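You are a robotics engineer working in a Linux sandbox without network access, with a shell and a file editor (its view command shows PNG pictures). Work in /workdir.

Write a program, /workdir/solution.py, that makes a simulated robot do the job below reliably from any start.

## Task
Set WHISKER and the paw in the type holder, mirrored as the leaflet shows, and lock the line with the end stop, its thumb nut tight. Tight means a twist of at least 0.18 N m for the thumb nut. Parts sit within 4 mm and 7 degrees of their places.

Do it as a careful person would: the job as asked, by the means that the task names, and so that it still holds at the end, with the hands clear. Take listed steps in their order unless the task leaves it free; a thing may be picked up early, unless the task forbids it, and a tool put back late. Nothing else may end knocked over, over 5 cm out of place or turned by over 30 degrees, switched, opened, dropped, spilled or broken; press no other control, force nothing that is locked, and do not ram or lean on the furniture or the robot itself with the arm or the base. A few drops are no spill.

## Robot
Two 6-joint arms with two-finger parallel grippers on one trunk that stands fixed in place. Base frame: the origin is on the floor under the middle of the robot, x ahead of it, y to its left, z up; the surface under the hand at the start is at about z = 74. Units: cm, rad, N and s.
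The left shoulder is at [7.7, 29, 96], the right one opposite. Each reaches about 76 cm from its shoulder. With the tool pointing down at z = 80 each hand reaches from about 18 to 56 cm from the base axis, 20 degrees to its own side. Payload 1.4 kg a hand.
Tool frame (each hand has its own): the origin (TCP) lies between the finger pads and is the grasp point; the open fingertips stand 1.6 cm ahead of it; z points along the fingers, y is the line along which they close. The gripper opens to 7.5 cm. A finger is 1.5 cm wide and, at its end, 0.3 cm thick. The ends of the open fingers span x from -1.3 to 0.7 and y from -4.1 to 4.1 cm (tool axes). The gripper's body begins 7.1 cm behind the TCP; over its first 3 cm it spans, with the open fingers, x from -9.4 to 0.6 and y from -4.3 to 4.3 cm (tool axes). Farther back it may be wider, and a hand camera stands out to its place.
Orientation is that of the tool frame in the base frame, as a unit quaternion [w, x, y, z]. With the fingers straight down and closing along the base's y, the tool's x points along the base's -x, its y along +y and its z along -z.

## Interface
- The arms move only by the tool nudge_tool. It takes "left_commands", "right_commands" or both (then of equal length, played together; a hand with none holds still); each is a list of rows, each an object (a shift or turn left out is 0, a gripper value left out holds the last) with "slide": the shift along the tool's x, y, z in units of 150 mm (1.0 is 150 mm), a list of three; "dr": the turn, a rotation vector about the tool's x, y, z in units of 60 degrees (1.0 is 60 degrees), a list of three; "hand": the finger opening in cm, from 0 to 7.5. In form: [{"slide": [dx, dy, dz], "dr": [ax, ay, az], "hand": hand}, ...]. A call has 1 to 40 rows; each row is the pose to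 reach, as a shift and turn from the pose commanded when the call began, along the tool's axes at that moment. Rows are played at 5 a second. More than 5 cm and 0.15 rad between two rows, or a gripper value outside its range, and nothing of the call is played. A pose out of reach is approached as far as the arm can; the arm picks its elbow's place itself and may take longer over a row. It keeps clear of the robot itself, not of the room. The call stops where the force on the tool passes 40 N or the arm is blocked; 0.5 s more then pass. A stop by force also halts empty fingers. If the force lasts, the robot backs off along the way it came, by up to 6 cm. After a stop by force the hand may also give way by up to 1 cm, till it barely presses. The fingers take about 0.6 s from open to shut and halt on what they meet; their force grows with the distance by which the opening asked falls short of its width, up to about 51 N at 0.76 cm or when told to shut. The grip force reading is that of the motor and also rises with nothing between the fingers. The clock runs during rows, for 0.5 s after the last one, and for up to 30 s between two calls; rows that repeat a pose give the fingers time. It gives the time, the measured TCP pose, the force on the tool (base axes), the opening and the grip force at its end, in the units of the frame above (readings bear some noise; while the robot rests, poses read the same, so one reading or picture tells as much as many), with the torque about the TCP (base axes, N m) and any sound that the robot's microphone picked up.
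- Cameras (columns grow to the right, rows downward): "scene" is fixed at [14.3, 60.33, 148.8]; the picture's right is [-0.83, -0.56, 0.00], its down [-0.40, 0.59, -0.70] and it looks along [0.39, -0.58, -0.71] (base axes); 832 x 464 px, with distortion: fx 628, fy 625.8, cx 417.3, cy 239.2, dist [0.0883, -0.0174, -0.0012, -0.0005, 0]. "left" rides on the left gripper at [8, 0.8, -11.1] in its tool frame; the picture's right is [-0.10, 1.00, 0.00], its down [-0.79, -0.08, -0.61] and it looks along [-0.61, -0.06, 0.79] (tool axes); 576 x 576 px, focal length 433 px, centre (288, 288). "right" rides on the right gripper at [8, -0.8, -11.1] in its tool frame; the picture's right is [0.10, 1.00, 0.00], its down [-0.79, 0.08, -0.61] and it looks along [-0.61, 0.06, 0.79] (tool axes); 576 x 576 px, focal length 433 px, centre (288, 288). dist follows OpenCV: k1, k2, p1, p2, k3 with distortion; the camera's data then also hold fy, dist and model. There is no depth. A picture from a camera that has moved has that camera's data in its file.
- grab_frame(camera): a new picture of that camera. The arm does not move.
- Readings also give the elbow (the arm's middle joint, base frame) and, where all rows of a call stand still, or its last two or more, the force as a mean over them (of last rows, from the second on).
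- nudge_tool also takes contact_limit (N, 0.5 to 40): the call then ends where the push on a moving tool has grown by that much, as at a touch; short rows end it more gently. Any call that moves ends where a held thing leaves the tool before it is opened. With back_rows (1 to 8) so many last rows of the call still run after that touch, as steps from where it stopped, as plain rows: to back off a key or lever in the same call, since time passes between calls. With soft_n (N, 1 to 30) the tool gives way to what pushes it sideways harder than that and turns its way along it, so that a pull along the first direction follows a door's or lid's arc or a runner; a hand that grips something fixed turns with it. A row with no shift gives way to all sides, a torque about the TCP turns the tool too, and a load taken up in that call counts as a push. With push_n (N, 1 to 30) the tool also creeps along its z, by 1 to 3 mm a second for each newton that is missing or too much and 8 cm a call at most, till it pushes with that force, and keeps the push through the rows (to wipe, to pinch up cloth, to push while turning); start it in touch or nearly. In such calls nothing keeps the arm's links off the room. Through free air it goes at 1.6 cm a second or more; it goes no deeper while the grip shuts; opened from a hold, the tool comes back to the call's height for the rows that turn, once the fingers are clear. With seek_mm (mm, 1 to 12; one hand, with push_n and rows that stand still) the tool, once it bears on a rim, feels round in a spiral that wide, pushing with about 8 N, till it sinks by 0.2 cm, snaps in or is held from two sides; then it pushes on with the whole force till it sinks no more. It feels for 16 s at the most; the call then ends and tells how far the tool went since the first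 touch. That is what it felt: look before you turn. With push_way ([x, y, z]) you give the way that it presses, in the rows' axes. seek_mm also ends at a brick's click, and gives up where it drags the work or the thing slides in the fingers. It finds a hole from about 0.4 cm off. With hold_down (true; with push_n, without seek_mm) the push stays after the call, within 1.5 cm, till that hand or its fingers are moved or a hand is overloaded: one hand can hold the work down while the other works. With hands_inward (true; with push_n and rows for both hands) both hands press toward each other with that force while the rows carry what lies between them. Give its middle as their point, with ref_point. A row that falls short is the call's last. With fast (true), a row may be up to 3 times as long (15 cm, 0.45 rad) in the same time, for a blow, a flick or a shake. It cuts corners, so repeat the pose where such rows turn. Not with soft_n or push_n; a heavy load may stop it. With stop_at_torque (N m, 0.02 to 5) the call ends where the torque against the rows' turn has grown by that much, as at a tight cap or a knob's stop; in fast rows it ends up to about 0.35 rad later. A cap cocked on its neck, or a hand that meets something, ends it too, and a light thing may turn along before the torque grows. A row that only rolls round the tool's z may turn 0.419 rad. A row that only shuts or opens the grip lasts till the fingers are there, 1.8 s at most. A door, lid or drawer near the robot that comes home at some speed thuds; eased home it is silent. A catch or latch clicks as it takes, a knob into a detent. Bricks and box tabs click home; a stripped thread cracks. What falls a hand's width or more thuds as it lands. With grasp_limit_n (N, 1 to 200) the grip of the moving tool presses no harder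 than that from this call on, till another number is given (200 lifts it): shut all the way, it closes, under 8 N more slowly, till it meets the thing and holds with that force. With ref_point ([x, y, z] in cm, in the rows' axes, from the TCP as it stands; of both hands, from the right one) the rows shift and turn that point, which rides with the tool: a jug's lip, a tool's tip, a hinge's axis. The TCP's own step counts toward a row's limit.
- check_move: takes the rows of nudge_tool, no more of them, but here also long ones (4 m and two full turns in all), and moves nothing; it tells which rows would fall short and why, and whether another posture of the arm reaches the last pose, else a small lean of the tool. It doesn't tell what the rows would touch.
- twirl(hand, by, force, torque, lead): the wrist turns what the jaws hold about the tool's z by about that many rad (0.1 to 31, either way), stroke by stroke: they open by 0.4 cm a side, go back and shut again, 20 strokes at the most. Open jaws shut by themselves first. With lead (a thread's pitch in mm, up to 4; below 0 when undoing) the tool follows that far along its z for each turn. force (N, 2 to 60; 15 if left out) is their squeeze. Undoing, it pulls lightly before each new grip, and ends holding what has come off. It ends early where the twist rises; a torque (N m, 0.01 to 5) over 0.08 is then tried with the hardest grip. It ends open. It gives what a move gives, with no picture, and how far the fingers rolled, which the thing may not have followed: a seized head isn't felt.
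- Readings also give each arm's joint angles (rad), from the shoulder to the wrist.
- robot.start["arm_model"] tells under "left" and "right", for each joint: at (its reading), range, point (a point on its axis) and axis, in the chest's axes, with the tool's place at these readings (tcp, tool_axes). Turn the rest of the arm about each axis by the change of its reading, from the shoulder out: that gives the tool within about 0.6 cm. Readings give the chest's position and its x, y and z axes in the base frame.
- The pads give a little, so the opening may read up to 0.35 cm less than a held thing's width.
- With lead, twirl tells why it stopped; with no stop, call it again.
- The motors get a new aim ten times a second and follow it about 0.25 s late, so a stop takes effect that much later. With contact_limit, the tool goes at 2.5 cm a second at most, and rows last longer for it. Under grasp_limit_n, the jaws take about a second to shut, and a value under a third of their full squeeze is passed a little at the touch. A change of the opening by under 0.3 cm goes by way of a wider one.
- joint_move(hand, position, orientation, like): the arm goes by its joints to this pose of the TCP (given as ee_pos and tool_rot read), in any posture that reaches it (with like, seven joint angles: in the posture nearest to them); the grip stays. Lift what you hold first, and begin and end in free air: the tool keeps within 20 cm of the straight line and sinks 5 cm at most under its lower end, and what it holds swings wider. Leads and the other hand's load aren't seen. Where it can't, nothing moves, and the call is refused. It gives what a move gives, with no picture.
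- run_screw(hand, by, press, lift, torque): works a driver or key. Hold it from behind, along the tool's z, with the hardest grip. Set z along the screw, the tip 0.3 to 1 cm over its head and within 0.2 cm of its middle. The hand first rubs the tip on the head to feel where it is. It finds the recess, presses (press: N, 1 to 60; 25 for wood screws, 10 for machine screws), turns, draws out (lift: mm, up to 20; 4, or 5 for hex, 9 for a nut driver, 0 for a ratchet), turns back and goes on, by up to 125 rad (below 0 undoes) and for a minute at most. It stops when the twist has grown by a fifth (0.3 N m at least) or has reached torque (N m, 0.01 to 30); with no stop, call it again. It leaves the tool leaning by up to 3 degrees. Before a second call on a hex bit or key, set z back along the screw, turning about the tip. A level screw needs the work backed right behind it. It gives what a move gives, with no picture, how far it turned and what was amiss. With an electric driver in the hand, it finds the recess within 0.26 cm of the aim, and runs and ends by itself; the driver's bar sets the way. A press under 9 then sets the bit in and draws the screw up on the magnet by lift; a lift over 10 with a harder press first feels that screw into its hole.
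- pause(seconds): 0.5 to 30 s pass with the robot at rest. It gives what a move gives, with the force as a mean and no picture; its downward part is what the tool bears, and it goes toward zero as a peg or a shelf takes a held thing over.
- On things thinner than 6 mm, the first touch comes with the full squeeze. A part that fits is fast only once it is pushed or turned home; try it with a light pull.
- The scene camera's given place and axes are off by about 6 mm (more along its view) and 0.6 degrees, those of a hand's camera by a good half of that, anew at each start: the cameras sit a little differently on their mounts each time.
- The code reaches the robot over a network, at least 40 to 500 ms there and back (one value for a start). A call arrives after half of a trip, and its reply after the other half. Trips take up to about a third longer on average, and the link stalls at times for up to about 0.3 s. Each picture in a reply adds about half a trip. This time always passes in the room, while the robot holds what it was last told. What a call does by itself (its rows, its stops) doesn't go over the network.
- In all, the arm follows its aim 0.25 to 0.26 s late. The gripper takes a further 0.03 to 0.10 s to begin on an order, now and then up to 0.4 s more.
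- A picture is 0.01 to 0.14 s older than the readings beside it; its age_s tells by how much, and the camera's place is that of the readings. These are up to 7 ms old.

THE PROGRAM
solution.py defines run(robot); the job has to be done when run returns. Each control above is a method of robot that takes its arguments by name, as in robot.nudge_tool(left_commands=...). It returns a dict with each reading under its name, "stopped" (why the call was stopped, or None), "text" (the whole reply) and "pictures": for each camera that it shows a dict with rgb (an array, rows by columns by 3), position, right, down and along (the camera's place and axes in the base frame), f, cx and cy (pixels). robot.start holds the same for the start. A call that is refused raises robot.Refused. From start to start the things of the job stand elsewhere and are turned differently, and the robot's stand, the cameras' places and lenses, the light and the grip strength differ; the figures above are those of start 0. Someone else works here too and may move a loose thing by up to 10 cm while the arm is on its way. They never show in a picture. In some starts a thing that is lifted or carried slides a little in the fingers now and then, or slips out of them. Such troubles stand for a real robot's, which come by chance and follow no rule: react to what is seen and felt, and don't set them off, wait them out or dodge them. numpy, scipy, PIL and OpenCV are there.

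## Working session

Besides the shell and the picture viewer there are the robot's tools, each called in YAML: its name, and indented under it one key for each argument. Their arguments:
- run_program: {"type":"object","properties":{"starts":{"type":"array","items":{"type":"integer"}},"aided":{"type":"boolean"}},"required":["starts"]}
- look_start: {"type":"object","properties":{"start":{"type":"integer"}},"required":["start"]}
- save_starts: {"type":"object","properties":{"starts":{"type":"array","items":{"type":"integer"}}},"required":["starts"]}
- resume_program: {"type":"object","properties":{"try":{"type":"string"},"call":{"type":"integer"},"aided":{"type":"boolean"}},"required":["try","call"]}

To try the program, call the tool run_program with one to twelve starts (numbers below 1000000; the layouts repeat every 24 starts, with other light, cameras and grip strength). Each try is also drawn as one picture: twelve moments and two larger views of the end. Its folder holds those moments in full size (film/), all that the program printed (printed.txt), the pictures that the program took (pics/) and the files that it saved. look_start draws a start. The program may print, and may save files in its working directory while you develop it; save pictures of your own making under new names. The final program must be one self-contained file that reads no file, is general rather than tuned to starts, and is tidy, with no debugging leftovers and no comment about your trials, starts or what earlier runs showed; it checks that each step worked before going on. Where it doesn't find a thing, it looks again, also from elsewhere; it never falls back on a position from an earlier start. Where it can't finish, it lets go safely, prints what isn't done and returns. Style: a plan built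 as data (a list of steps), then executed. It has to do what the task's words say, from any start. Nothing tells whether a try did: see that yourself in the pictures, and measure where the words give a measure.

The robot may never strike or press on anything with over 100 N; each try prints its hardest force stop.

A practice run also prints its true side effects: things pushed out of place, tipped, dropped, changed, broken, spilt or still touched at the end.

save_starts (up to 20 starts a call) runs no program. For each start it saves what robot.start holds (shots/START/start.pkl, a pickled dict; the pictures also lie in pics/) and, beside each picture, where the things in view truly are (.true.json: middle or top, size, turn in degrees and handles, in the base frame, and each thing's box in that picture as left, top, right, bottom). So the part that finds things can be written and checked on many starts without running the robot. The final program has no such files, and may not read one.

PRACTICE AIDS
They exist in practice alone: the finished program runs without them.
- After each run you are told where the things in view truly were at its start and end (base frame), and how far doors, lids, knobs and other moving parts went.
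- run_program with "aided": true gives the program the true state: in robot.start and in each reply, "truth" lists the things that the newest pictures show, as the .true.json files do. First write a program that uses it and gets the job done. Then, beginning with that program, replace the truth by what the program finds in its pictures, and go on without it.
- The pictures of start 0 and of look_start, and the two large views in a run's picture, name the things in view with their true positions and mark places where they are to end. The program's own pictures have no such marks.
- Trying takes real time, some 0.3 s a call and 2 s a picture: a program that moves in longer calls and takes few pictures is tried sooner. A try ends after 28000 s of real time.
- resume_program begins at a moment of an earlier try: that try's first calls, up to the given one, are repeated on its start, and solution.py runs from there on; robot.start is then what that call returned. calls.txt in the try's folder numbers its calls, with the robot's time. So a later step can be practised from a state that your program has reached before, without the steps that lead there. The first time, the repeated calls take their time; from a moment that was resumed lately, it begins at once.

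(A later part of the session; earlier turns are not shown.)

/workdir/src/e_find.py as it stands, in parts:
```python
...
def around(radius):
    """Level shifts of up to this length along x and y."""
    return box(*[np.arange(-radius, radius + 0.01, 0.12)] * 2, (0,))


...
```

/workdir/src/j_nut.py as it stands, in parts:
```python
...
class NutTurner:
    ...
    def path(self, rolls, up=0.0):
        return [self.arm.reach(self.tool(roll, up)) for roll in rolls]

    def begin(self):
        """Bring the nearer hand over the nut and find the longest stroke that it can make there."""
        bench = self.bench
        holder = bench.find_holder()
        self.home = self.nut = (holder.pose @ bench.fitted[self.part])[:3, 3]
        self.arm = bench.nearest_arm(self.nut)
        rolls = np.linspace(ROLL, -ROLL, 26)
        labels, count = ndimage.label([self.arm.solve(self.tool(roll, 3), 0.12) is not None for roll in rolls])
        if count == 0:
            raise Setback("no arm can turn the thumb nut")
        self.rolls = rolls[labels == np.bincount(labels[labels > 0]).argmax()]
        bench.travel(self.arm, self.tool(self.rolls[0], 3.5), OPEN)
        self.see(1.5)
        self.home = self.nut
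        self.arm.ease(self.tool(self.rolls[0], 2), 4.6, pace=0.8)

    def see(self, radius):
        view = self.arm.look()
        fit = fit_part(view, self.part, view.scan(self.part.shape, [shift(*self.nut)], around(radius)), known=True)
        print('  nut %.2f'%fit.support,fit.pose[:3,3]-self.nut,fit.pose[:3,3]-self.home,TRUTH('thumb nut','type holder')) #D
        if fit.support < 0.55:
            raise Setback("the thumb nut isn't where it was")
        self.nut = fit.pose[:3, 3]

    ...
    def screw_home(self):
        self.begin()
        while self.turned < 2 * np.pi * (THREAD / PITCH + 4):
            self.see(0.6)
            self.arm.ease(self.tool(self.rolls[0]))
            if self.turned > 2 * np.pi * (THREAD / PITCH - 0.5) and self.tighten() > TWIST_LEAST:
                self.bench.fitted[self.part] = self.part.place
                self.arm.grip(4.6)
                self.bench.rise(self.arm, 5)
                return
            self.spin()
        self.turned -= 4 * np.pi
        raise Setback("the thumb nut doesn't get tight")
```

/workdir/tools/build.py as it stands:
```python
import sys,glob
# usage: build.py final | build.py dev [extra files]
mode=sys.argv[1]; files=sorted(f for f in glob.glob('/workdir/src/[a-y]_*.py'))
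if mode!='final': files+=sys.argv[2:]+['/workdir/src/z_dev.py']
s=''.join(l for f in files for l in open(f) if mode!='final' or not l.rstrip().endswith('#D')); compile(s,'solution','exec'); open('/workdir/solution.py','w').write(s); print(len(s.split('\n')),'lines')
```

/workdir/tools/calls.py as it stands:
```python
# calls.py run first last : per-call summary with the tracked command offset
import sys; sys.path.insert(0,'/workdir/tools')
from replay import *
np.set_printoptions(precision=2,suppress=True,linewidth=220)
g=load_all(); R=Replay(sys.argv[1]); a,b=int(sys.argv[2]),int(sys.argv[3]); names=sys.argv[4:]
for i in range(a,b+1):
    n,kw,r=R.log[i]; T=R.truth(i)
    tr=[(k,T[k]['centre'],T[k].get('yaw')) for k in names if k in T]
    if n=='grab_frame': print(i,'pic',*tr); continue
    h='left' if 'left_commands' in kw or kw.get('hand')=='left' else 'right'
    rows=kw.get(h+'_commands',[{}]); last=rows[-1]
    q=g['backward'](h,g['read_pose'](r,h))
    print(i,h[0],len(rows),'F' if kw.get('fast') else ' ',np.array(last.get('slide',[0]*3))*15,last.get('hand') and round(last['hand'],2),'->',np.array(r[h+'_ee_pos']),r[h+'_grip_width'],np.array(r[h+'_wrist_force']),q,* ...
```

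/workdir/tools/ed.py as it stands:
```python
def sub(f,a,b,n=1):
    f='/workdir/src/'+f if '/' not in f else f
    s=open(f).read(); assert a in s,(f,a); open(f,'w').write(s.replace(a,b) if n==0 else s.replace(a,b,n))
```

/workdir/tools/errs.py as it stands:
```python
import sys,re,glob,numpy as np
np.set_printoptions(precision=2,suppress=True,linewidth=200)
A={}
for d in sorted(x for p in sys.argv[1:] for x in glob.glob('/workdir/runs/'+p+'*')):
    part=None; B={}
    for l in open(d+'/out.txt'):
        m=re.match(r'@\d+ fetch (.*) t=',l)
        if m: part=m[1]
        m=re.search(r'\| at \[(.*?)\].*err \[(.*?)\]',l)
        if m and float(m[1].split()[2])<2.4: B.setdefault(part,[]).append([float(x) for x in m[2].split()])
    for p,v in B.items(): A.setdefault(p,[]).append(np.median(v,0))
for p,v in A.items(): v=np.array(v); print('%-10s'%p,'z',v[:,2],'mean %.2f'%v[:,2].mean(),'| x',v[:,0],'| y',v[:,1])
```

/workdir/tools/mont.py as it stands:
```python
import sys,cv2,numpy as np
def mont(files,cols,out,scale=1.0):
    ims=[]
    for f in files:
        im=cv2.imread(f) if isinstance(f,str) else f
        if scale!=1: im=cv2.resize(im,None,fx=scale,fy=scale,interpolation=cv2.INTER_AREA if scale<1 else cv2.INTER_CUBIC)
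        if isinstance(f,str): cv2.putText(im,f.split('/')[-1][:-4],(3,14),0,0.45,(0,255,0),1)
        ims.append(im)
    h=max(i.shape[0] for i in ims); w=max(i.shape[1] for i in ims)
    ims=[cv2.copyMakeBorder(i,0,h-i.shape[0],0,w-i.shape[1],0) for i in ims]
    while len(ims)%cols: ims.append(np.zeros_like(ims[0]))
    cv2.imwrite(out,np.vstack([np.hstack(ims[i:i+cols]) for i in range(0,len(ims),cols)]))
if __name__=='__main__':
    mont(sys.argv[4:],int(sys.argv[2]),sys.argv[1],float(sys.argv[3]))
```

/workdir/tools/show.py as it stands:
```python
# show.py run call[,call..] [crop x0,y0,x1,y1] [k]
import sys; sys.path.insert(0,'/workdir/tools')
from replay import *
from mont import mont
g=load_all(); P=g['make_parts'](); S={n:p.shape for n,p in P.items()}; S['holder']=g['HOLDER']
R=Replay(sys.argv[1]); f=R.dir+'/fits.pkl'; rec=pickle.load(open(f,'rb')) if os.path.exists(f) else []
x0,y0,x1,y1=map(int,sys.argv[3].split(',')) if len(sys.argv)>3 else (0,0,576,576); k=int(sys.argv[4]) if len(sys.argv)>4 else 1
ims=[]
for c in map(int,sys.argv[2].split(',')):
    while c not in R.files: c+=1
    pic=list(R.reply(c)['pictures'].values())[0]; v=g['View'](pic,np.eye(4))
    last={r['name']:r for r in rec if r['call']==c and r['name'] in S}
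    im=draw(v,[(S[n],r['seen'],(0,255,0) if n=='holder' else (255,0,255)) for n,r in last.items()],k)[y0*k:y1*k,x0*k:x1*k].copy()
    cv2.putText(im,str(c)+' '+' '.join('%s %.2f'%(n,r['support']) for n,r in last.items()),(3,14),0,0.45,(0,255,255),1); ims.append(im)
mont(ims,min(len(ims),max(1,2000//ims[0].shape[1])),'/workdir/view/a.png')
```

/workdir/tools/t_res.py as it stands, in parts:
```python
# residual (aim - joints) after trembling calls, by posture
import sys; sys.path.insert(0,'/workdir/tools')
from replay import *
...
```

```bash
cd /workdir; ls runs/035_start48; python3 tools/errs.py 035; for r in 48 49; do echo == $r; grep -E 'SET |END|twist|!!|no holder|on holder' runs/035_start$r/out.txt | cut -c1-150; done; grep -B6 -A3 "thumb nut isn't" runs/035_start4[89]/out.txt | cut -c1-260
```

```text
calls.txt
film
film.png
fits.pkl
log.pkl
out.txt
pics
printed.txt
snaps.pkl
solution.py
W          z [ 0.07 -0.12] mean -0.03 | x [0.07 0.19] | y [-0.03  0.04]
H          z [-0.06 -0.06] mean -0.06 | x [0.14 0.18] | y [ 0.06 -0.01]
I          z [-0.02 -0.  ] mean -0.01 | x [0.08 0.11] | y [0.   0.01]
S          z [-0.05 -0.18] mean -0.11 | x [0.11 0.23] | y [0.09 0.01]
K          z [-0.03 -0.11] mean -0.07 | x [0.13 0.13] | y [0.07 0.04]
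E          z [-0.15 -0.16] mean -0.15 | x [0.17 0.23] | y [0.1  0.04]
R          z [ 0.02 -0.2 ] mean -0.09 | x [0.08 0.3 ] | y [0.04 0.02]
paw        z [-0.06 -0.06] mean -0.06 | x [0.01 0.13] | y [0.07 0.05]
end stop   z [ 0.06 -0.1 ] mean -0.02 | x [0.06 0.22] | y [0.16 0.04]
thumb nut  z [ 0.13 -0.04] mean 0.04 | x [-0.12  0.02] | y [0.04 0.18]
== 48
  SET W 0.96 0.69 [-0.12 -0.01 -0.03] [0.4  0.55 0.05] | err [-0.04  0.02  0.02]
  SET H 0.89 0.71 [-0.1  -0.   -0.01] [-0.17  0.59  0.06] | err [0.03 0.03 0.04]
  SET I 0.88 0.69 [-0.13  0.05  0.06] [0.79 0.36 0.03] | err [0.   0.05 0.11]
  SET S 0.90 0.75 [-0.03 -0.02 -0.02] [-0.37 -0.65  0.13] | err [0.15 0.05 0.03]
  SET K 0.93 0.67 [-0.13 -0.    0.  ] [0.06 0.21 0.67] | err [0.06 0.05 0.05]
  SET E 0.93 0.68 [ 0.12 -0.01 -0.04] [ 0.18 -0.79  0.01] | err [0.15 0.01 0.01]
  SET R 0.91 0.69 [-0.06  0.05 -0.02] [ 0.57  0.   -0.03] | err [-0.02  0.04  0.03]
  SET paw 0.91 0.74 [-0.04  0.05  0.01] [ 0.93  0.27 -0.01] | err [-0.05  0.13  0.06]
  SET end stop 0.95 0.64 [-0.16  0.06  0.12] [ 0.18 -0.18  0.38] | err [-0.06  0.02  0.12]
  SET thumb nut 0.97 0.71 [-0.13  0.03  0.11] [-1.37 -0.4   0.18] | err [-0.03  0.03  0.11]
    twist 0.07 [0.13, 0.2, 0.07] [-1.8, -1.0, 10.4] 2.52
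    twist 0.06 [0.13, 0.16, -0.01] [-0.7, 0.3, 10.3] 2.52
    twist 0.24 [0.15, 0.04, 0.32] [-2.3, -0.4, 9.6] 2.52
    twist 0.37 [0.12, 0.33, 0.33] [-0.6, -1.5, 8.9] 2.52
  END W 0.88 [-0.01  0.03  0.05] [ 0.1   0.51 -0.07]
  END H 0.86 [-0.    0.04 -0.01] [ 0.3   0.76 -0.4 ]
  END I 0.82 [-0.01  0.03  0.03] [ 0.03  0.59 -0.13]
  END S 0.79 [-0.02  0.02 -0.02] [ 0.42  0.73 -0.5 ]
  END K 0.81 [-0.01  0.01 -0.03] [ 0.09  0.77 -0.31]
  END E 0.75 [-0.02 -0.01 -0.02] [-0.    0.91 -0.25]
  END R 0.76 [-0.03  0.    0.02] [-0.37  0.81  0.1 ]
  END paw 0.94 [-0.03 -0.03  0.01] [-0.4   0.55  0.2 ]
  END end stop 0.87 [-0.1  -0.01  0.03] [0.46 0.2  0.12]
  END thumb nut 0.90 [-0.12 -0.   -0.05] [-0.25  0.78 -0.  ]
== 49
  SET W 0.84 0.67 [ 0.05  0.03 -0.04] [ 0.39  0.26 -0.17] | err [0.1  0.   0.01]
  SET H 0.93 0.69 [-0.   -0.05 -0.11] [-0.57 -0.07 -0.58] | err [ 0.13 -0.02 -0.06]
  SET I 0.82 0.62 [ 0.06 -0.02 -0.16] [-0.71 -1.15  0.12] | err [ 0.35 -0.1  -0.11]
  SET S 0.88 0.66 [-0.04 -0.03 -0.12] [-0.32 -0.44 -0.48] | err [ 0.22 -0.03 -0.07]
  SET K 0.93 0.69 [-0.21 -0.04 -0.06] [-0.8   0.21 -0.3 ] | err [ 0.08 -0.02 -0.01]
  SET E 0.89 0.64 [ 0.12 -0.01 -0.08] [-0.13 -0.22 -0.44] | err [ 0.12  0.01 -0.03]
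  SET R 0.88 0.65 [-0.17 -0.02 -0.08] [ 0.03 -0.46  0.01] | err [ 0.18 -0.   -0.03]
  SET paw 0.88 0.65 [-0.18 -0.05 -0.03] [-0.96  0.4  -0.56] | err [0.09 0.02 0.02]
  SET end stop 0.91 0.58 [-0.02  0.05  0.12] [-0.1  -0.29  0.04] | err [0.03 0.01 0.12]
  SET thumb nut 0.95 0.74 [-0.02  0.04  0.  ] [-1.03  0.41 -0.  ] | err [0.09 0.07 0.  ]
    twist 0.14 [0.11, 0.44, 0.04] [0.9, -0.7, 8.9] 2.52
    twist 0.12 [0.01, 0.54, 0.06] [1.8, -0.8, 8.7] 2.52
   !! 481 stopped in row 28 (left hand): the held thing left the tool; the commanded pose is now the measured one ["left joints allow a turn about the
    twist 0.45 [-0.14, 0.51, 0.4] [2.0, -1.3, 8.5] 2.58
  END W 0.85 [ 0.02  0.04 -0.01] [0.09 0.25 0.06]
  END H 0.88 [0.01 0.02 0.07] [ 0.16 -0.32 -0.1 ]
  END I 0.72 [0.   0.05 0.01] [0.51 0.14 0.18]
  END S 0.73 [-0.02  0.03  0.  ] [-0.05  0.06  0.21]
  END K 0.81 [-0.    0.02 -0.01] [-0.19  0.11 -0.14]
  END E 0.66 [-0.03 -0.   -0.03] [ 0.58  0.71 -0.48]
  END R 0.80 [-0.01 -0.01 -0.05] [0.15 0.43 1.13]
  END paw 0.85 [0.01 0.01 0.03] [-0.28  0.09 -0.02]
  END end stop 0.90 [ 0.02 -0.02  0.02] [ 0.57 -0.11  0.13]
  END thumb nut 0.88 [-0.09 -0.01 -0.01] [ 0.11  0.83 -0.  ]
runs/035_start48/out.txt-  SET end stop 0.95 0.64 [-0.16  0.06  0.12] [ 0.18 -0.18  0.38] | err [-0.06  0.02  0.12]
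runs/035_start48/out.txt-@320 put the thumb nut on the stud t=604
runs/035_start48/out.txt-@320 fetch thumb nut t=604
runs/035_start48/out.txt-route thumb nut 4.6 n 2 right tilt 0 skew 0 q 0 [48.59 -8.06] [33.44 -3.15]
runs/035_start48/out.txt-  near thumb nut 0.90 1.00 [-0.75  0.22 -0.21] -0.0 z 73.79
runs/035_start48/out.txt-  near thumb nut 0.32 1.00 [ 0.25 -0.3   0.07] 0.0 z 73.86
runs/035_start48/out.txt:put the thumb nut on the stud: the thumb nut isn't where it was
runs/035_start48/out.txt-SETBACK
runs/035_start48/out.txt-@325 put the thumb nut on the stud t=623
runs/035_start48/out.txt-@334 fetch thumb nut t=641
--
runs/035_start49/out.txt-  nut 0.92 [ 0.41  0.37 -0.05] [ 0.18  0.28 -0.53] {'thumb nut': ([40.1, 27.1, 77.5], 176.0), 'type holder': ([43.8, 20.4, 76.0], -60.0)}
runs/035_start49/out.txt-  nut 0.93 [ 0.4   0.42 -0.09] [ 0.13  0.38 -0.62] {'thumb nut': ([40.0, 27.1, 77.4], -34.0), 'type holder': ([43.8, 20.5, 76.0], -60.0)}
runs/035_start49/out.txt-    twist 0.14 [0.11, 0.44, 0.04] [0.9, -0.7, 8.9] 2.52
runs/035_start49/out.txt-    twist 0.12 [0.01, 0.54, 0.06] [1.8, -0.8, 8.7] 2.52
runs/035_start49/out.txt-   !! 481 stopped in row 28 (left hand): the held thing left the tool; the commanded pose is now the measured one ["left joints allow a turn about the tool's z of: [0.524, -3.665]", 'stopped in row 28 (left hand): the held thing left t
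runs/035_start49/out.txt-  nut 0.25 [-0.56 -0.29  0.1 ] [-0.99 -1.53 -0.52] {'thumb nut': ([40.3, 27.6, 77.4], -112.0), 'type holder': ([43.8, 20.8, 76.0], -63.0)}
runs/035_start49/out.txt:tighten the thumb nut: the thumb nut isn't where it was
runs/035_start49/out.txt-SETBACK
runs/035_start49/out.txt-@484 tighten the thumb nut t=948
runs/035_start49/out.txt-  nut 0.94 [ 0.13  0.69 -0.33] [ 0.13  0.69 -0.33] {'thumb nut': ([40.3, 27.6, 77.4], -112.0), 'type holder': ([43.8, 20.8, 76.0], -63.0)}
```

```bash
cd /workdir; ls -l --time-style=full-iso runs/035_start48/{solution.py,out.txt,film.png} runs/035_start49/{solution.py,out.txt,film.png} | cut -c30-; ls -l --time-style=full-iso runs/035_start48/pics | sed -n '2p;$p' | cut -c30-; python3 tools/calls.py 035_start48 321 326 'thumb nut' | cut -c1-200; python3 tools/show.py 035_start48 322,325
```

```text
043 1970-01-01 00:00:00.000000000 +0000 runs/035_start48/film.png
193 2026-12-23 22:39:43.663712482 +0000 runs/035_start48/out.txt
488 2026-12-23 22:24:35.419077200 +0000 runs/035_start48/solution.py
727 1970-01-01 00:00:00.000000000 +0000 runs/035_start49/film.png
829 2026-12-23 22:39:40.751719498 +0000 runs/035_start49/out.txt
488 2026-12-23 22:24:37.631139296 +0000 runs/035_start49/solution.py
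98 1970-01-01 00:00:00.000000000 +0000 000_left.json
99 1970-01-01 00:00:00.000000000 +0000 525_left.png
321 l 28   [ 12.43 -26.96 -16.6 ] None -> [23.69 40.32 98.19] 7.47 [4.7 2.1 3. ] [-0.54 -0.15  1.95  1.28  1.54 -0.05] ('thumb nut', [49.7, -8.7, 74.8], 34.0) 
322 r 36   [-3.4  41.19 16.17] 7.5 -> [48.52 -7.95 83.06] 7.47 [-8.8 -5.3 -0.1] [ 0.56  0.9   1.12  1.08  1.53 -1.43] ('thumb nut', [49.7, -8.7, 74.8], 34.0) 
323 pic ('thumb nut', [49.7, -8.7, 74.8], 34.0)
324 r 14 F [0.9  0.31 4.27] 5.0 -> [49.25 -8.34 78.19] 4.96 [-1.4  0.  -0.9] [ 0.55  0.97  1.19  0.93  1.55 -1.47] ('thumb nut', [47.0, -16.7, 74.8], 37.0) 
325 pic ('thumb nut', [47.0, -16.7, 74.8], 37.0)
326 r 2   [-0.09 -0.15 -0.22] None -> [49.27 -8.34 78.2 ] 4.96 [-2.1 -1.7 -1.1] [ 0.55  0.97  1.19  0.93  1.55 -1.47] ('thumb nut', [47.0, -16.7, 74.8], 37.0) 
```

View /workdir/view/a.png

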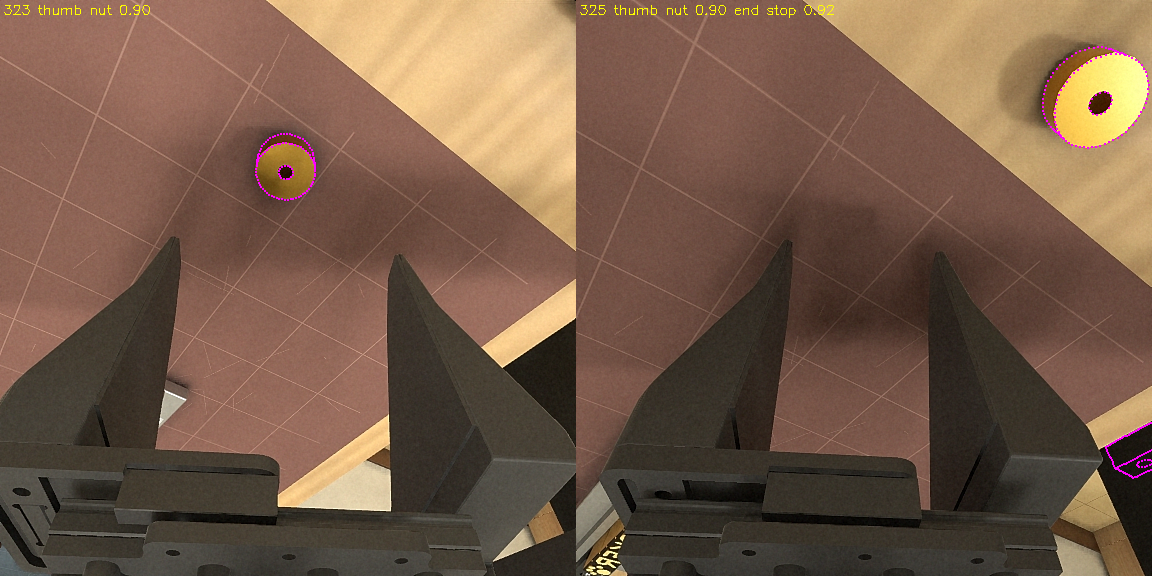

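```bash
cd /workdir; python3 - <<'E'
import sys; sys.path.insert(0,'/workdir/tools')
from ed import sub
sub('j_nut.py',"    def see(self, radius):","    def see(self):")
sub('j_nut.py',"around(radius)","around(1.5)")
sub('j_nut.py',"self.see(1.5)","self.see()")
sub('j_nut.py',"self.see(0.6)","self.see()")
E
python3 tools/build.py dev
```

```text
2020 lines
```

run_program:
  starts: [50,53,54,56,57,59]
  aided: true

```text
start 50: the program ran to its end; ended at 1171 s after 543 calls; force stops 0; side effects: none; picture: runs/036_start50/film.png
truly, at the start (base frame, cm): type holder middle [53.7, -9.7, 76.0], turned -85.0 degrees; brass w type middle [46.6, 20.0, 75.1], turned -87.0 degrees; brass h type middle [37.2, -14.1, 75.1], turned -49.0 degrees; brass i type middle [36.5, 10.4, 75.1], turned -90.0 degrees; brass s type middle [33.2, -12.9, 75.1], turned 63.0 degrees; brass k type middle [27.2, 5.8, 75.1], turned 42.0 degrees; brass e type middle [40.1, 21.7, 75.1], turned 37.0 degrees; brass r type middle [57.7, 21.8, 75.1], turned 176.0 degrees; brass paw type middle [38.1, 2.8, 75.1], turned 113.0 degrees; end stop middle [30.2, 25.1, 74.7], turned -92.0 degrees; thumb nut middle [36.1, -5.6, 74.8], turned 128.0 degrees; collar middle [30.3, -27.8, 74.8], turned 110.0 degrees; purse middle [38.1, -27.8, 74.9], turned -86.0 degrees; key case middle [45.4, -27.8, 74.9], turned -95.0 degrees; black leather ring middle [39.8, 34.0, 74.6], turned -90.0 degrees; steel pommel middle [47.3, 33.5, 74.6], turned -90.0 degrees
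truly, at the end (base frame, cm): type holder middle [45.7, -12.5, 76.0], turned -69.0 degrees; end stop middle [35.5, 21.7, 74.9], turned -84.0 degrees; thumb nut middle [36.1, -5.6, 74.8], turned 128.0 degrees; order box right front ear middle [33.0, -42.7, 74.1], turned to -0.0 degrees (shut 90.0, open 0.0); collar middle [30.3, -27.8, 74.8], turned 110.0 degrees; red leather ring middle [39.8, 40.5, 74.6], turned -90.0 degrees; order box right side middle [33.0, -53.9, 74.1], turned to 0.0 degrees (shut 90.0, open 0.0); purse middle [38.1, -27.8, 74.9], turned -86.0 degrees; order box wall top middle [44.8, -39.8, 74.1], turned to -0.0 degrees (shut 90.0, open 0.0); order box inner wall middle [44.8, -36.9, 74.1], turned to -0.0 degrees (shut 90.0, open 0.0); order box front wall middle [44.8, -42.7, 74.1], turned to -0.0 degrees (shut 90.0, open 0.0); brown leather ring middle [47.3, 40.5, 74.6], turned -90.0 degrees; key case middle [45.4, -27.8, 74.9], turned -95.0 degrees; steel pommel middle [47.3, 33.5, 74.6], turned -90.0 degrees; order box middle [44.8, -53.9, 74.1], turned 180.0 degrees; order box right back ear middle [33.0, -65.0, 74.1], turned to 0.0 degrees (shut 90.0, open 0.0)
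truly, parts that move: order box right front ear turns from 90 (shut) to 0 (open) degrees: -0 at the start, -0 to -0 on the way, -0 at the end; order box right side turns from 90 (shut) to 0 (open) degrees: 0 at the start, 0 to 0 on the way, 0 at the end; order box wall top turns from 90 (shut) to 0 (open) degrees: -0 at the start, -0 to -0 on the way, -0 at the end; order box inner wall turns from 90 (shut) to 0 (open) degrees: -0 at the start, -0 to -0 on the way, -0 at the end; order box front wall turns from 90 (shut) to 0 (open) degrees: -0 at the start, -0 to -0 on the way, -0 at the end; order box right back ear turns from 90 (shut) to 0 (open) degrees: 0 at the start, 0 to 0 on the way, 0 at the end
381 the left arm was stopped on its way; 425 the end stop isn't where it was; 441 the end stop isn't where it was; 457 the end stop isn't where it was; 493 the end stop isn't where it was; 529 the end stop isn't where it was; not done: set the end stop over the stud

start 53: the program ran to its end; ended at 1322 s after 654 calls; force stops 0; side effects: none; picture: runs/036_start53/film.png
truly, at the start (base frame, cm): type holder middle [46.4, 32.0, 76.0], turned 178.0 degrees; brass w type middle [40.6, 16.3, 75.1], turned -35.0 degrees; brass h type middle [44.7, 2.7, 75.1], turned -6.0 degrees; brass i type middle [40.8, 47.5, 75.1], turned -80.0 degrees; brass s type middle [44.3, 21.7, 75.1], turned 141.0 degrees; brass k type middle [32.0, 12.0, 75.1], turned 107.0 degrees; brass e type middle [62.4, 6.0, 75.1], turned 11.0 degrees; brass r type middle [32.1, 34.2, 75.1], turned -84.0 degrees; brass paw type middle [62.6, 22.6, 75.1], turned -117.0 degrees; end stop middle [35.7, 41.4, 74.7], turned 22.0 degrees; thumb nut middle [58.9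, 11.4, 74.8], turned 120.0 degrees; collar middle [35.3, -12.8, 74.8], turned 110.0 degrees; purse middle [43.1, -12.8, 74.9], turned -86.0 degrees; key case middle [50.4, -12.8, 74.9], turned -95.0 degrees; order box right front ear middle [38.0, -27.7, 74.1], turned to -0.0 degrees (shut 90.0, open 0.0); black leather ring middle [44.8, 49.0, 74.6], turned -90.0 degrees
truly, at the end (base frame, cm): type holder middle [41.8, 35.1, 76.0], turned -174.0 degrees; brass w type middle [34.7, 34.3, 76.3], turned -173.0 degrees; brass h type middle [36.6, 34.5, 76.3], turned 7.0 degrees; brass i type middle [38.0, 34.7, 76.3], turned -173.0 degrees; brass s type middle [39.3, 34.8, 76.3], turned -173.0 degrees; brass k type middle [40.8, 35.0, 76.3], turned -173.0 degrees; brass e type middle [42.2, 35.2, 76.3], turned -173.0 degrees; brass r type middle [43.6, 35.3, 76.3], turned -173.0 degrees; brass paw type middle [45.3, 35.5, 76.3], turned -173.0 degrees; end stop middle [48.7, 35.9, 75.9], turned -174.0 degrees; thumb nut middle [49.5, 36.0, 77.4], turned 93.0 degrees; order box right side middle [38.0, -38.9, 74.1], turned to 0.0 degrees (shut 90.0, open 0.0); order box right back ear middle [38.0, -50.0, 74.1], turned to 0.0 degrees (shut 90.0, open 0.0); order box right front ear middle [38.0, -27.7, 74.1], turned to -0.0 degrees (shut 90.0, open 0.0); black leather ring middle [37.3, 55.5, 74.6], turned -90.0 degrees; black leather ring middle [44.8, 49.0, 74.6], turned -90.0 degrees
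truly, parts that move: order box right front ear turns from 90 (shut) to 0 (open) degrees: -0 at the start, -0 to -0 on the way, -0 at the end; order box inner wall turns from 90 (shut) to 0 (open) degrees: -0 at the start, -0 to -0 on the way, -0 at the end; order box right side turns from 90 (shut) to 0 (open) degrees: 0 at the start, 0 to 0 on the way, 0 at the end; order box right lid wing turns from 90 (shut) to 0 (open) degrees: 0 at the start, 0 to 0 on the way, 0 at the end; order box right back ear turns from 90 (shut) to 0 (open) degrees: 0 at the start, 0 to 0 on the way, 0 at the end
115 the H isn't where it was; 182 the S isn't where it was; 425 the end stop doesn't stand in its place; 569 the thumb nut isn't where it was; 596 the W doesn't show in its place; 605 the W doesn't show in its place; 614 the W doesn't show in its place; 623 the W doesn't show in its place; 632 the W doesn't show in its place; 641 the W doesn't show in its place; not done: check the line

start 54: the program ran to its end; ended at 1255 s after 582 calls; force stops 0; side effects: none; picture: runs/036_start54/film.png
truly, at the start (base frame, cm): type holder middle [58.2, 19.7, 76.0], turned -84.0 degrees; brass w type middle [50.8, 27.3, 75.1], turned -107.0 degrees; brass h type middle [59.4, 0.8, 75.1], turned 129.0 degrees; brass i type middle [41.7, 19.6, 75.1], turned 3.0 degrees; brass s type middle [42.1, 6.6, 75.1], turned -46.0 degrees; brass k type middle [44.2, 26.0, 75.1], turned -16.0 degrees; brass e type middle [54.4, 36.1, 75.1], turned -94.0 degrees; brass r type middle [46.2, 21.3, 75.1], turned -149.0 degrees; brass paw type middle [65.3, 4.3, 75.1], turned 65.0 degrees; end stop middle [61.5, 35.0, 74.7], turned 176.0 degrees; thumb nut middle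 [47.2, 15.5, 74.8], turned 40.0 degrees; collar middle [40.3, -12.8, 74.8], turned 110.0 degrees; black leather ring middle [42.3, 55.5, 74.6], turned -90.0 degrees; beige leather ring middle [43.8, 62.0, 74.6], turned -90.0 degrees; purse middle [48.1, -12.8, 74.9], turned -86.0 degrees; red leather ring middle [49.8, 55.5, 74.6], turned -90.0 degrees
truly, at the end (base frame, cm): type holder middle [48.1, 28.2, 76.0], turned -61.0 degrees; brass w type middle [51.7, 22.0, 76.3], turned -61.0 degrees; brass h type middle [50.7, 23.6, 76.3], turned 119.0 degrees; brass i type middle [50.0, 24.9, 76.3], turned 119.0 degrees; brass s type middle [49.4, 26.0, 76.3], turned -61.0 degrees; brass k type middle [48.7, 27.3, 76.3], turned -61.0 degrees; brass e type middle [47.9, 28.5, 76.3], turned -61.0 degrees; brass r type middle [47.2, 29.7, 76.3], turned -61.0 degrees; brass paw type middle [46.4, 31.3, 76.3], turned -61.0 degrees; end stop middle [44.7, 34.2, 75.9], turned -61.0 degrees; thumb nut middle [44.4, 34.9, 77.4], turned 44.0 degrees; order box right side middle [43.0, -38.9, 74.1], turned to 0.0 degrees (shut 90.0, open 0.0); order box right back ear middle [43.0, -50.0, 74.1], turned to 0.0 degrees (shut 90.0, open 0.0); order box right front ear middle [43.0, -27.7, 74.1], turned to -0.0 degrees (shut 90.0, open 0.0); black leather ring middle [49.8, 49.0, 74.6], turned -90.0 degrees; order box right lid wing middle [43.9, -61.2, 74.1], turned to 0.0 degrees (shut 90.0, open 0.0)
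truly, parts that move: order box right front ear turns from 90 (shut) to 0 (open) degrees: -0 at the start, -0 to -0 on the way, -0 at the end; order box inner wall turns from 90 (shut) to 0 (open) degrees: -0 at the start, -0 to -0 on the way, -0 at the end; order box right side turns from 90 (shut) to 0 (open) degrees: 0 at the start, 0 to 0 on the way, 0 at the end; order box right back ear turns from 90 (shut) to 0 (open) degrees: 0 at the start, 0 to 0 on the way, 0 at the end; order box right lid wing turns from 90 (shut) to 0 (open) degrees: 0 at the start, 0 to 0 on the way, 0 at the end
83 the left arm can't reach a pose; 344 the left arm can't reach a pose; 443 the thumb nut doesn't go in; 558 the thumb nut isn't where it was; done: the line is set and locked

start 56: the program ran to its end; ended at 1098 s after 574 calls; force stops 0; side effects: none; picture: runs/036_start56/film.png
truly, at the start (base frame, cm): type holder middle [53.8, 8.5, 76.0], turned 97.0 degrees; brass w type middle [44.6, 11.0, 75.1], turned -151.0 degrees; brass h type middle [64.4, -6.3, 75.1], turned 103.0 degrees; brass i type middle [52.3, 30.1, 75.1], turned 140.0 degrees; brass s type middle [37.3, 11.9, 75.1], turned 71.0 degrees; brass k type middle [32.3, 8.2, 75.1], turned -114.0 degrees; brass e type middle [59.3, 24.6, 75.1], turned 101.0 degrees; brass r type middle [38.7, 16.0, 75.1], turned 92.0 degrees; brass paw type middle [44.9, 1.3, 75.1], turned -74.0 degrees; end stop middle [40.0, 34.8, 74.7], turned -32.0 degrees; thumb nut middle [65.2, 5.8, 74.8], turned -90.0 degrees; beige leather ring middle [38.8, 57.0, 74.6], turned -90.0 degrees; black leather ring middle [37.3, 50.5, 74.6], turned -90.0 degrees; brown leather ring middle [38.8,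 67.0, 74.6], turned -90.0 degrees; red leather ring middle [44.8, 50.5, 74.6], turned -90.0 degrees; collar middle [35.3, -17.8, 74.8], turned 110.0 degrees
truly, at the end (base frame, cm): type holder middle [46.9, 14.0, 76.0], turned 43.0 degrees; brass w type middle [52.1, 18.9, 76.3], turned 43.0 degrees; brass h type middle [50.7, 17.6, 76.3], turned -136.0 degrees; brass i type middle [49.7, 16.6, 76.3], turned 44.0 degrees; brass s type middle [48.8, 15.8, 76.3], turned 44.0 degrees; brass k type middle [47.7, 14.7, 76.3], turned 44.0 degrees; brass e type middle [46.6, 13.8, 76.3], turned 44.0 degrees; brass r type middle [45.6, 12.8, 76.3], turned 44.0 degrees; brass paw type middle [44.3, 11.5, 76.3], turned 43.0 degrees; end stop middle [41.8, 9.3, 75.9], turned 43.0 degrees; thumb nut middle [41.3, 8.8, 77.4], turned -169.0 degrees; order box right side middle [38.0, -43.9, 74.1], turned to 0.0 degrees (shut 90.0, open 0.0); order box right front ear middle [38.0, -32.7, 74.1], turned to -0.0 degrees (shut 90.0, open 0.0); black leather ring middle [37.3, 50.5, 74.6], turned -90.0 degrees; order box right back ear middle [38.0, -55.0, 74.1], turned to 0.0 degrees (shut 90.0, open 0.0); black leather ring middle [44.8, 44.0, 74.6], turned -90.0 degrees
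truly, parts that move: order box inner wall turns from 90 (shut) to 0 (open) degrees: -0 at the start, -0 to -0 on the way, -0 at the end; order box right back ear turns from 90 (shut) to 0 (open) degrees: 0 at the start, 0 to 0 on the way, 0 at the end; order box right side turns from 90 (shut) to 0 (open) degrees: 0 at the start, 0 to 0 on the way, 0 at the end; order box right front ear turns from 90 (shut) to 0 (open) degrees: -0 at the start, -0 to -0 on the way, -0 at the end; order box left front ear turns from 90 (shut) to 0 (open) degrees: -0 at the start, -0 to -0 on the way, -0 at the end; order box front wall turns from 90 (shut) to 0 (open) degrees: -0 at the start, -0 to -0 on the way, -0 at the end; order box wall top turns from 90 (shut) to 0 (open) degrees: -0 at the start, -0 to -0 on the way, -0 at the end
407 the end stop doesn't stand in its place; 547 the thumb nut isn't where it was; done: the line is set and locked

start 57: the program ran to its end; ended at 592 s after 314 calls; force stops 0; side effects: none; picture: runs/036_start57/film.png
truly, at the start (base frame, cm): type holder middle [66.0, 21.7, 76.0], turned 62.0 degrees; brass w type middle [50.9, 16.5, 75.1], turned -4.0 degrees; brass h type middle [50.9, 28.4, 75.1], turned 101.0 degrees; brass i type middle [41.5, 14.2, 75.1], turned 97.0 degrees; brass s type middle [48.9, 3.4, 75.1], turned -150.0 degrees; brass k type middle [46.3, 35.6, 75.1], turned -23.0 degrees; brass e type middle [49.8, 20.8, 75.1], turned 149.0 degrees; brass r type middle [45.3, 27.1, 75.1], turned -85.0 degrees; brass paw type middle [63.7, 0.6, 75.1], turned -148.0 degrees; end stop middle [50.1, -5.0, 74.7], turned 77.0 degrees; thumb nut middle [55.3, 1.0, 74.8], turned 73.0 degrees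; order box right side middle [48.0, -43.9, 74.1], turned to 0.0 degrees (shut 90.0, open 0.0); order box right front ear middle [48.0, -32.7, 74.1], turned to -0.0 degrees (shut 90.0, open 0.0); order box right back ear middle [48.0, -55.0, 74.1], turned to 0.0 degrees (shut 90.0, open 0.0); black leather ring middle [47.3, 50.5, 74.6], turned -90.0 degrees; black leather ring middle [54.8, 44.0, 74.6], turned -90.0 degrees
truly, at the end (base frame, cm): type holder middle [49.3, 2.9, 76.0], turned 54.0 degrees; brass w type middle [47.4, 17.1, 75.1], turned 177.0 degrees; brass h type middle [50.9, 28.4, 75.1], turned 101.0 degrees; brass i type middle [41.5, 14.2, 75.1], turned 97.0 degrees; brass s type middle [44.5, 22.9, 75.1], turned -116.0 degrees; brass k type middle [46.3, 35.6, 75.1], turned -23.0 degrees; brass e type middle [49.8, 20.8, 75.1], turned 149.0 degrees; brass r type middle [45.3, 27.1, 75.1], turned -85.0 degrees; brass paw type middle [63.7, 0.6, 75.1], turned -148.0 degrees; end stop middle [52.5, -5.7, 74.7], turned 14.0 degrees; thumb nut middle [55.3, 1.0, 74.8], turned 73.0 degrees; black leather ring middle [47.3, 50.5, 74.6], turned -90.0 degrees; order box right side middle [48.0, -43.9, 74.1], turned to 0.0 degrees (shut 90.0, open 0.0); order box right front ear middle [48.0, -32.7, 74.1], turned to -0.0 degrees (shut 90.0, open 0.0); order box right back ear middle [48.0, -55.0, 74.1], turned to 0.0 degrees (shut 90.0, open 0.0); beige leather ring middle [48.8, 57.0, 74.6], turned -90.0 degrees
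truly, parts that move: order box right side turns from 90 (shut) to 0 (open) degrees: 0 at the start, 0 to 0 on the way, 0 at the end; order box right front ear turns from 90 (shut) to 0 (open) degrees: -0 at the start, -0 to -0 on the way, -0 at the end; order box right back ear turns from 90 (shut) to 0 (open) degrees: 0 at the start, 0 to 0 on the way, 0 at the end; order box inner wall turns from 90 (shut) to 0 (open) degrees: -0 at the start, -0 to -0 on the way, -0 at the end; order box front wall turns from 90 (shut) to 0 (open) degrees: -0 at the start, -0 to -0 on the way, -0 at the end
41 there is no room to grip the end stop anew; 101 the left arm was stopped on its way; 151 the W wasn't found; 201 the W wasn't found; 251 the W wasn't found; 301 the W wasn't found; not done: set the W type

start 59: the program ran to its end; ended at 1001 s after 488 calls; force stops 0; side effects: none; picture: runs/036_start59/film.png
truly, at the start (base frame, cm): type holder middle [49.7, 9.4, 76.0], turned 119.0 degrees; brass w type middle [40.8, -3.4, 75.1], turned 91.0 degrees; brass h type middle [47.6, -8.0, 75.1], turned -174.0 degrees; brass i type middle [44.9, -4.1, 75.1], turned 48.0 degrees; brass s type middle [36.4, -1.8, 75.1], turned -6.0 degrees; brass k type middle [35.6, -11.8, 75.1], turned 113.0 degrees; brass e type middle [34.0, -5.5, 75.1], turned 73.0 degrees; brass r type middle [28.0, 20.7, 75.1], turned 81.0 degrees; brass paw type middle [35.0, 8.9, 75.1], turned -95.0 degrees; end stop middle [36.4, 16.7, 74.7], turned -99.0 degrees; thumb nut middle [30.3, 30.9, 74.8], turned -51.0 degrees; collar middle [30.3, -27.8, 74.8], turned 110.0 degrees; purse middle [38.1, -27.8, 74.9], turned -86.0 degrees; key case middle [45.4, -27.8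, 74.9], turned -95.0 degrees; black leather ring middle [39.8, 34.0, 74.6], turned -90.0 degrees; black leather ring middle [32.3, 40.5, 74.6], turned -90.0 degrees
truly, at the end (base frame, cm): type holder middle [43.3, 14.9, 76.0], turned 91.0 degrees; brass w type middle [43.2, 22.0, 76.3], turned 91.0 degrees; brass h type middle [43.2, 20.1, 76.3], turned 91.0 degrees; brass i type middle [43.2, 18.7, 76.3], turned -89.0 degrees; brass s type middle [43.3, 17.4, 76.3], turned -89.0 degrees; brass k type middle [43.3, 15.9, 76.3], turned 91.0 degrees; brass e type middle [43.4, 14.5, 76.3], turned 91.0 degrees; brass r type middle [43.4, 13.1, 76.3], turned 91.0 degrees; brass paw type middle [43.4, 11.3, 76.3], turned 91.0 degrees; end stop middle [43.5, 8.1, 75.9], turned 91.0 degrees; thumb nut middle [43.5, 7.2, 77.4], turned -104.0 degrees; black leather ring middle [32.3, 40.5, 74.6], turned -90.0 degrees; order box right front ear middle [33.0, -42.7, 74.1], turned to -0.0 degrees (shut 90.0, open 0.0); beige leather ring middle [33.8, 47.0, 74.6], turned -90.0 degrees; collar middle [30.3, -27.8, 74.8], turned 110.0 degrees; order box right side middle [33.0, -53.9, 74.1], turned to 0.0 degrees (shut 90.0, open 0.0)
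truly, parts that move: order box right front ear turns from 90 (shut) to 0 (open) degrees: -0 at the start, -0 to -0 on the way, -0 at the end; order box right side turns from 90 (shut) to 0 (open) degrees: 0 at the start, 0 to 0 on the way, 0 at the end; order box front wall turns from 90 (shut) to 0 (open) degrees: -0 at the start, -0 to -0 on the way, -0 at the end; order box inner wall turns from 90 (shut) to 0 (open) degrees: -0 at the start, -0 to -0 on the way, -0 at the end; order box wall top turns from 90 (shut) to 0 (open) degrees: -0 at the start, -0 to -0 on the way, -0 at the end
343 the end stop doesn't stand in its place; 461 the thumb nut isn't where it was; done: the line is set and locked
```

```bash
cd /workdir; ls runs | tail -20; wc -l src/*.py; cat tools/build.py
```

```text
031_start3
032_start18
032_start22
032_start4
032_start7
033_start22
034_start48
034_start49
034_start50
034_start53
034_start54
034_start56
035_start48
035_start49
036_start50
036_start53
036_start54
036_start56
036_start57
036_start59
  161 src/a_base.py
   88 src/b_things.py
  202 src/c_view.py
  280 src/d_arm.py
  207 src/e_find.py
  254 src/f_bench.py
  198 src/g_plan.py
  238 src/h_hold.py
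   44 src/i_tow.py
   92 src/j_nut.py
  171 src/k_job.py
   84 src/z_dev.py
 2019 total
import sys,glob
# usage: build.py final | build.py dev [extra files]
mode=sys.argv[1]; files=sorted(f for f in glob.glob('/workdir/src/[a-y]_*.py'))
if mode!='final': files+=sys.argv[2:]+['/workdir/src/z_dev.py']
s=''.join(l for f in files for l in open(f) if mode!='final' or not l.rstrip().endswith('#D')); compile(s,'solution','exec'); open('/workdir/solution.py','w').write(s); print(len(s.split('\n')),'lines')
```

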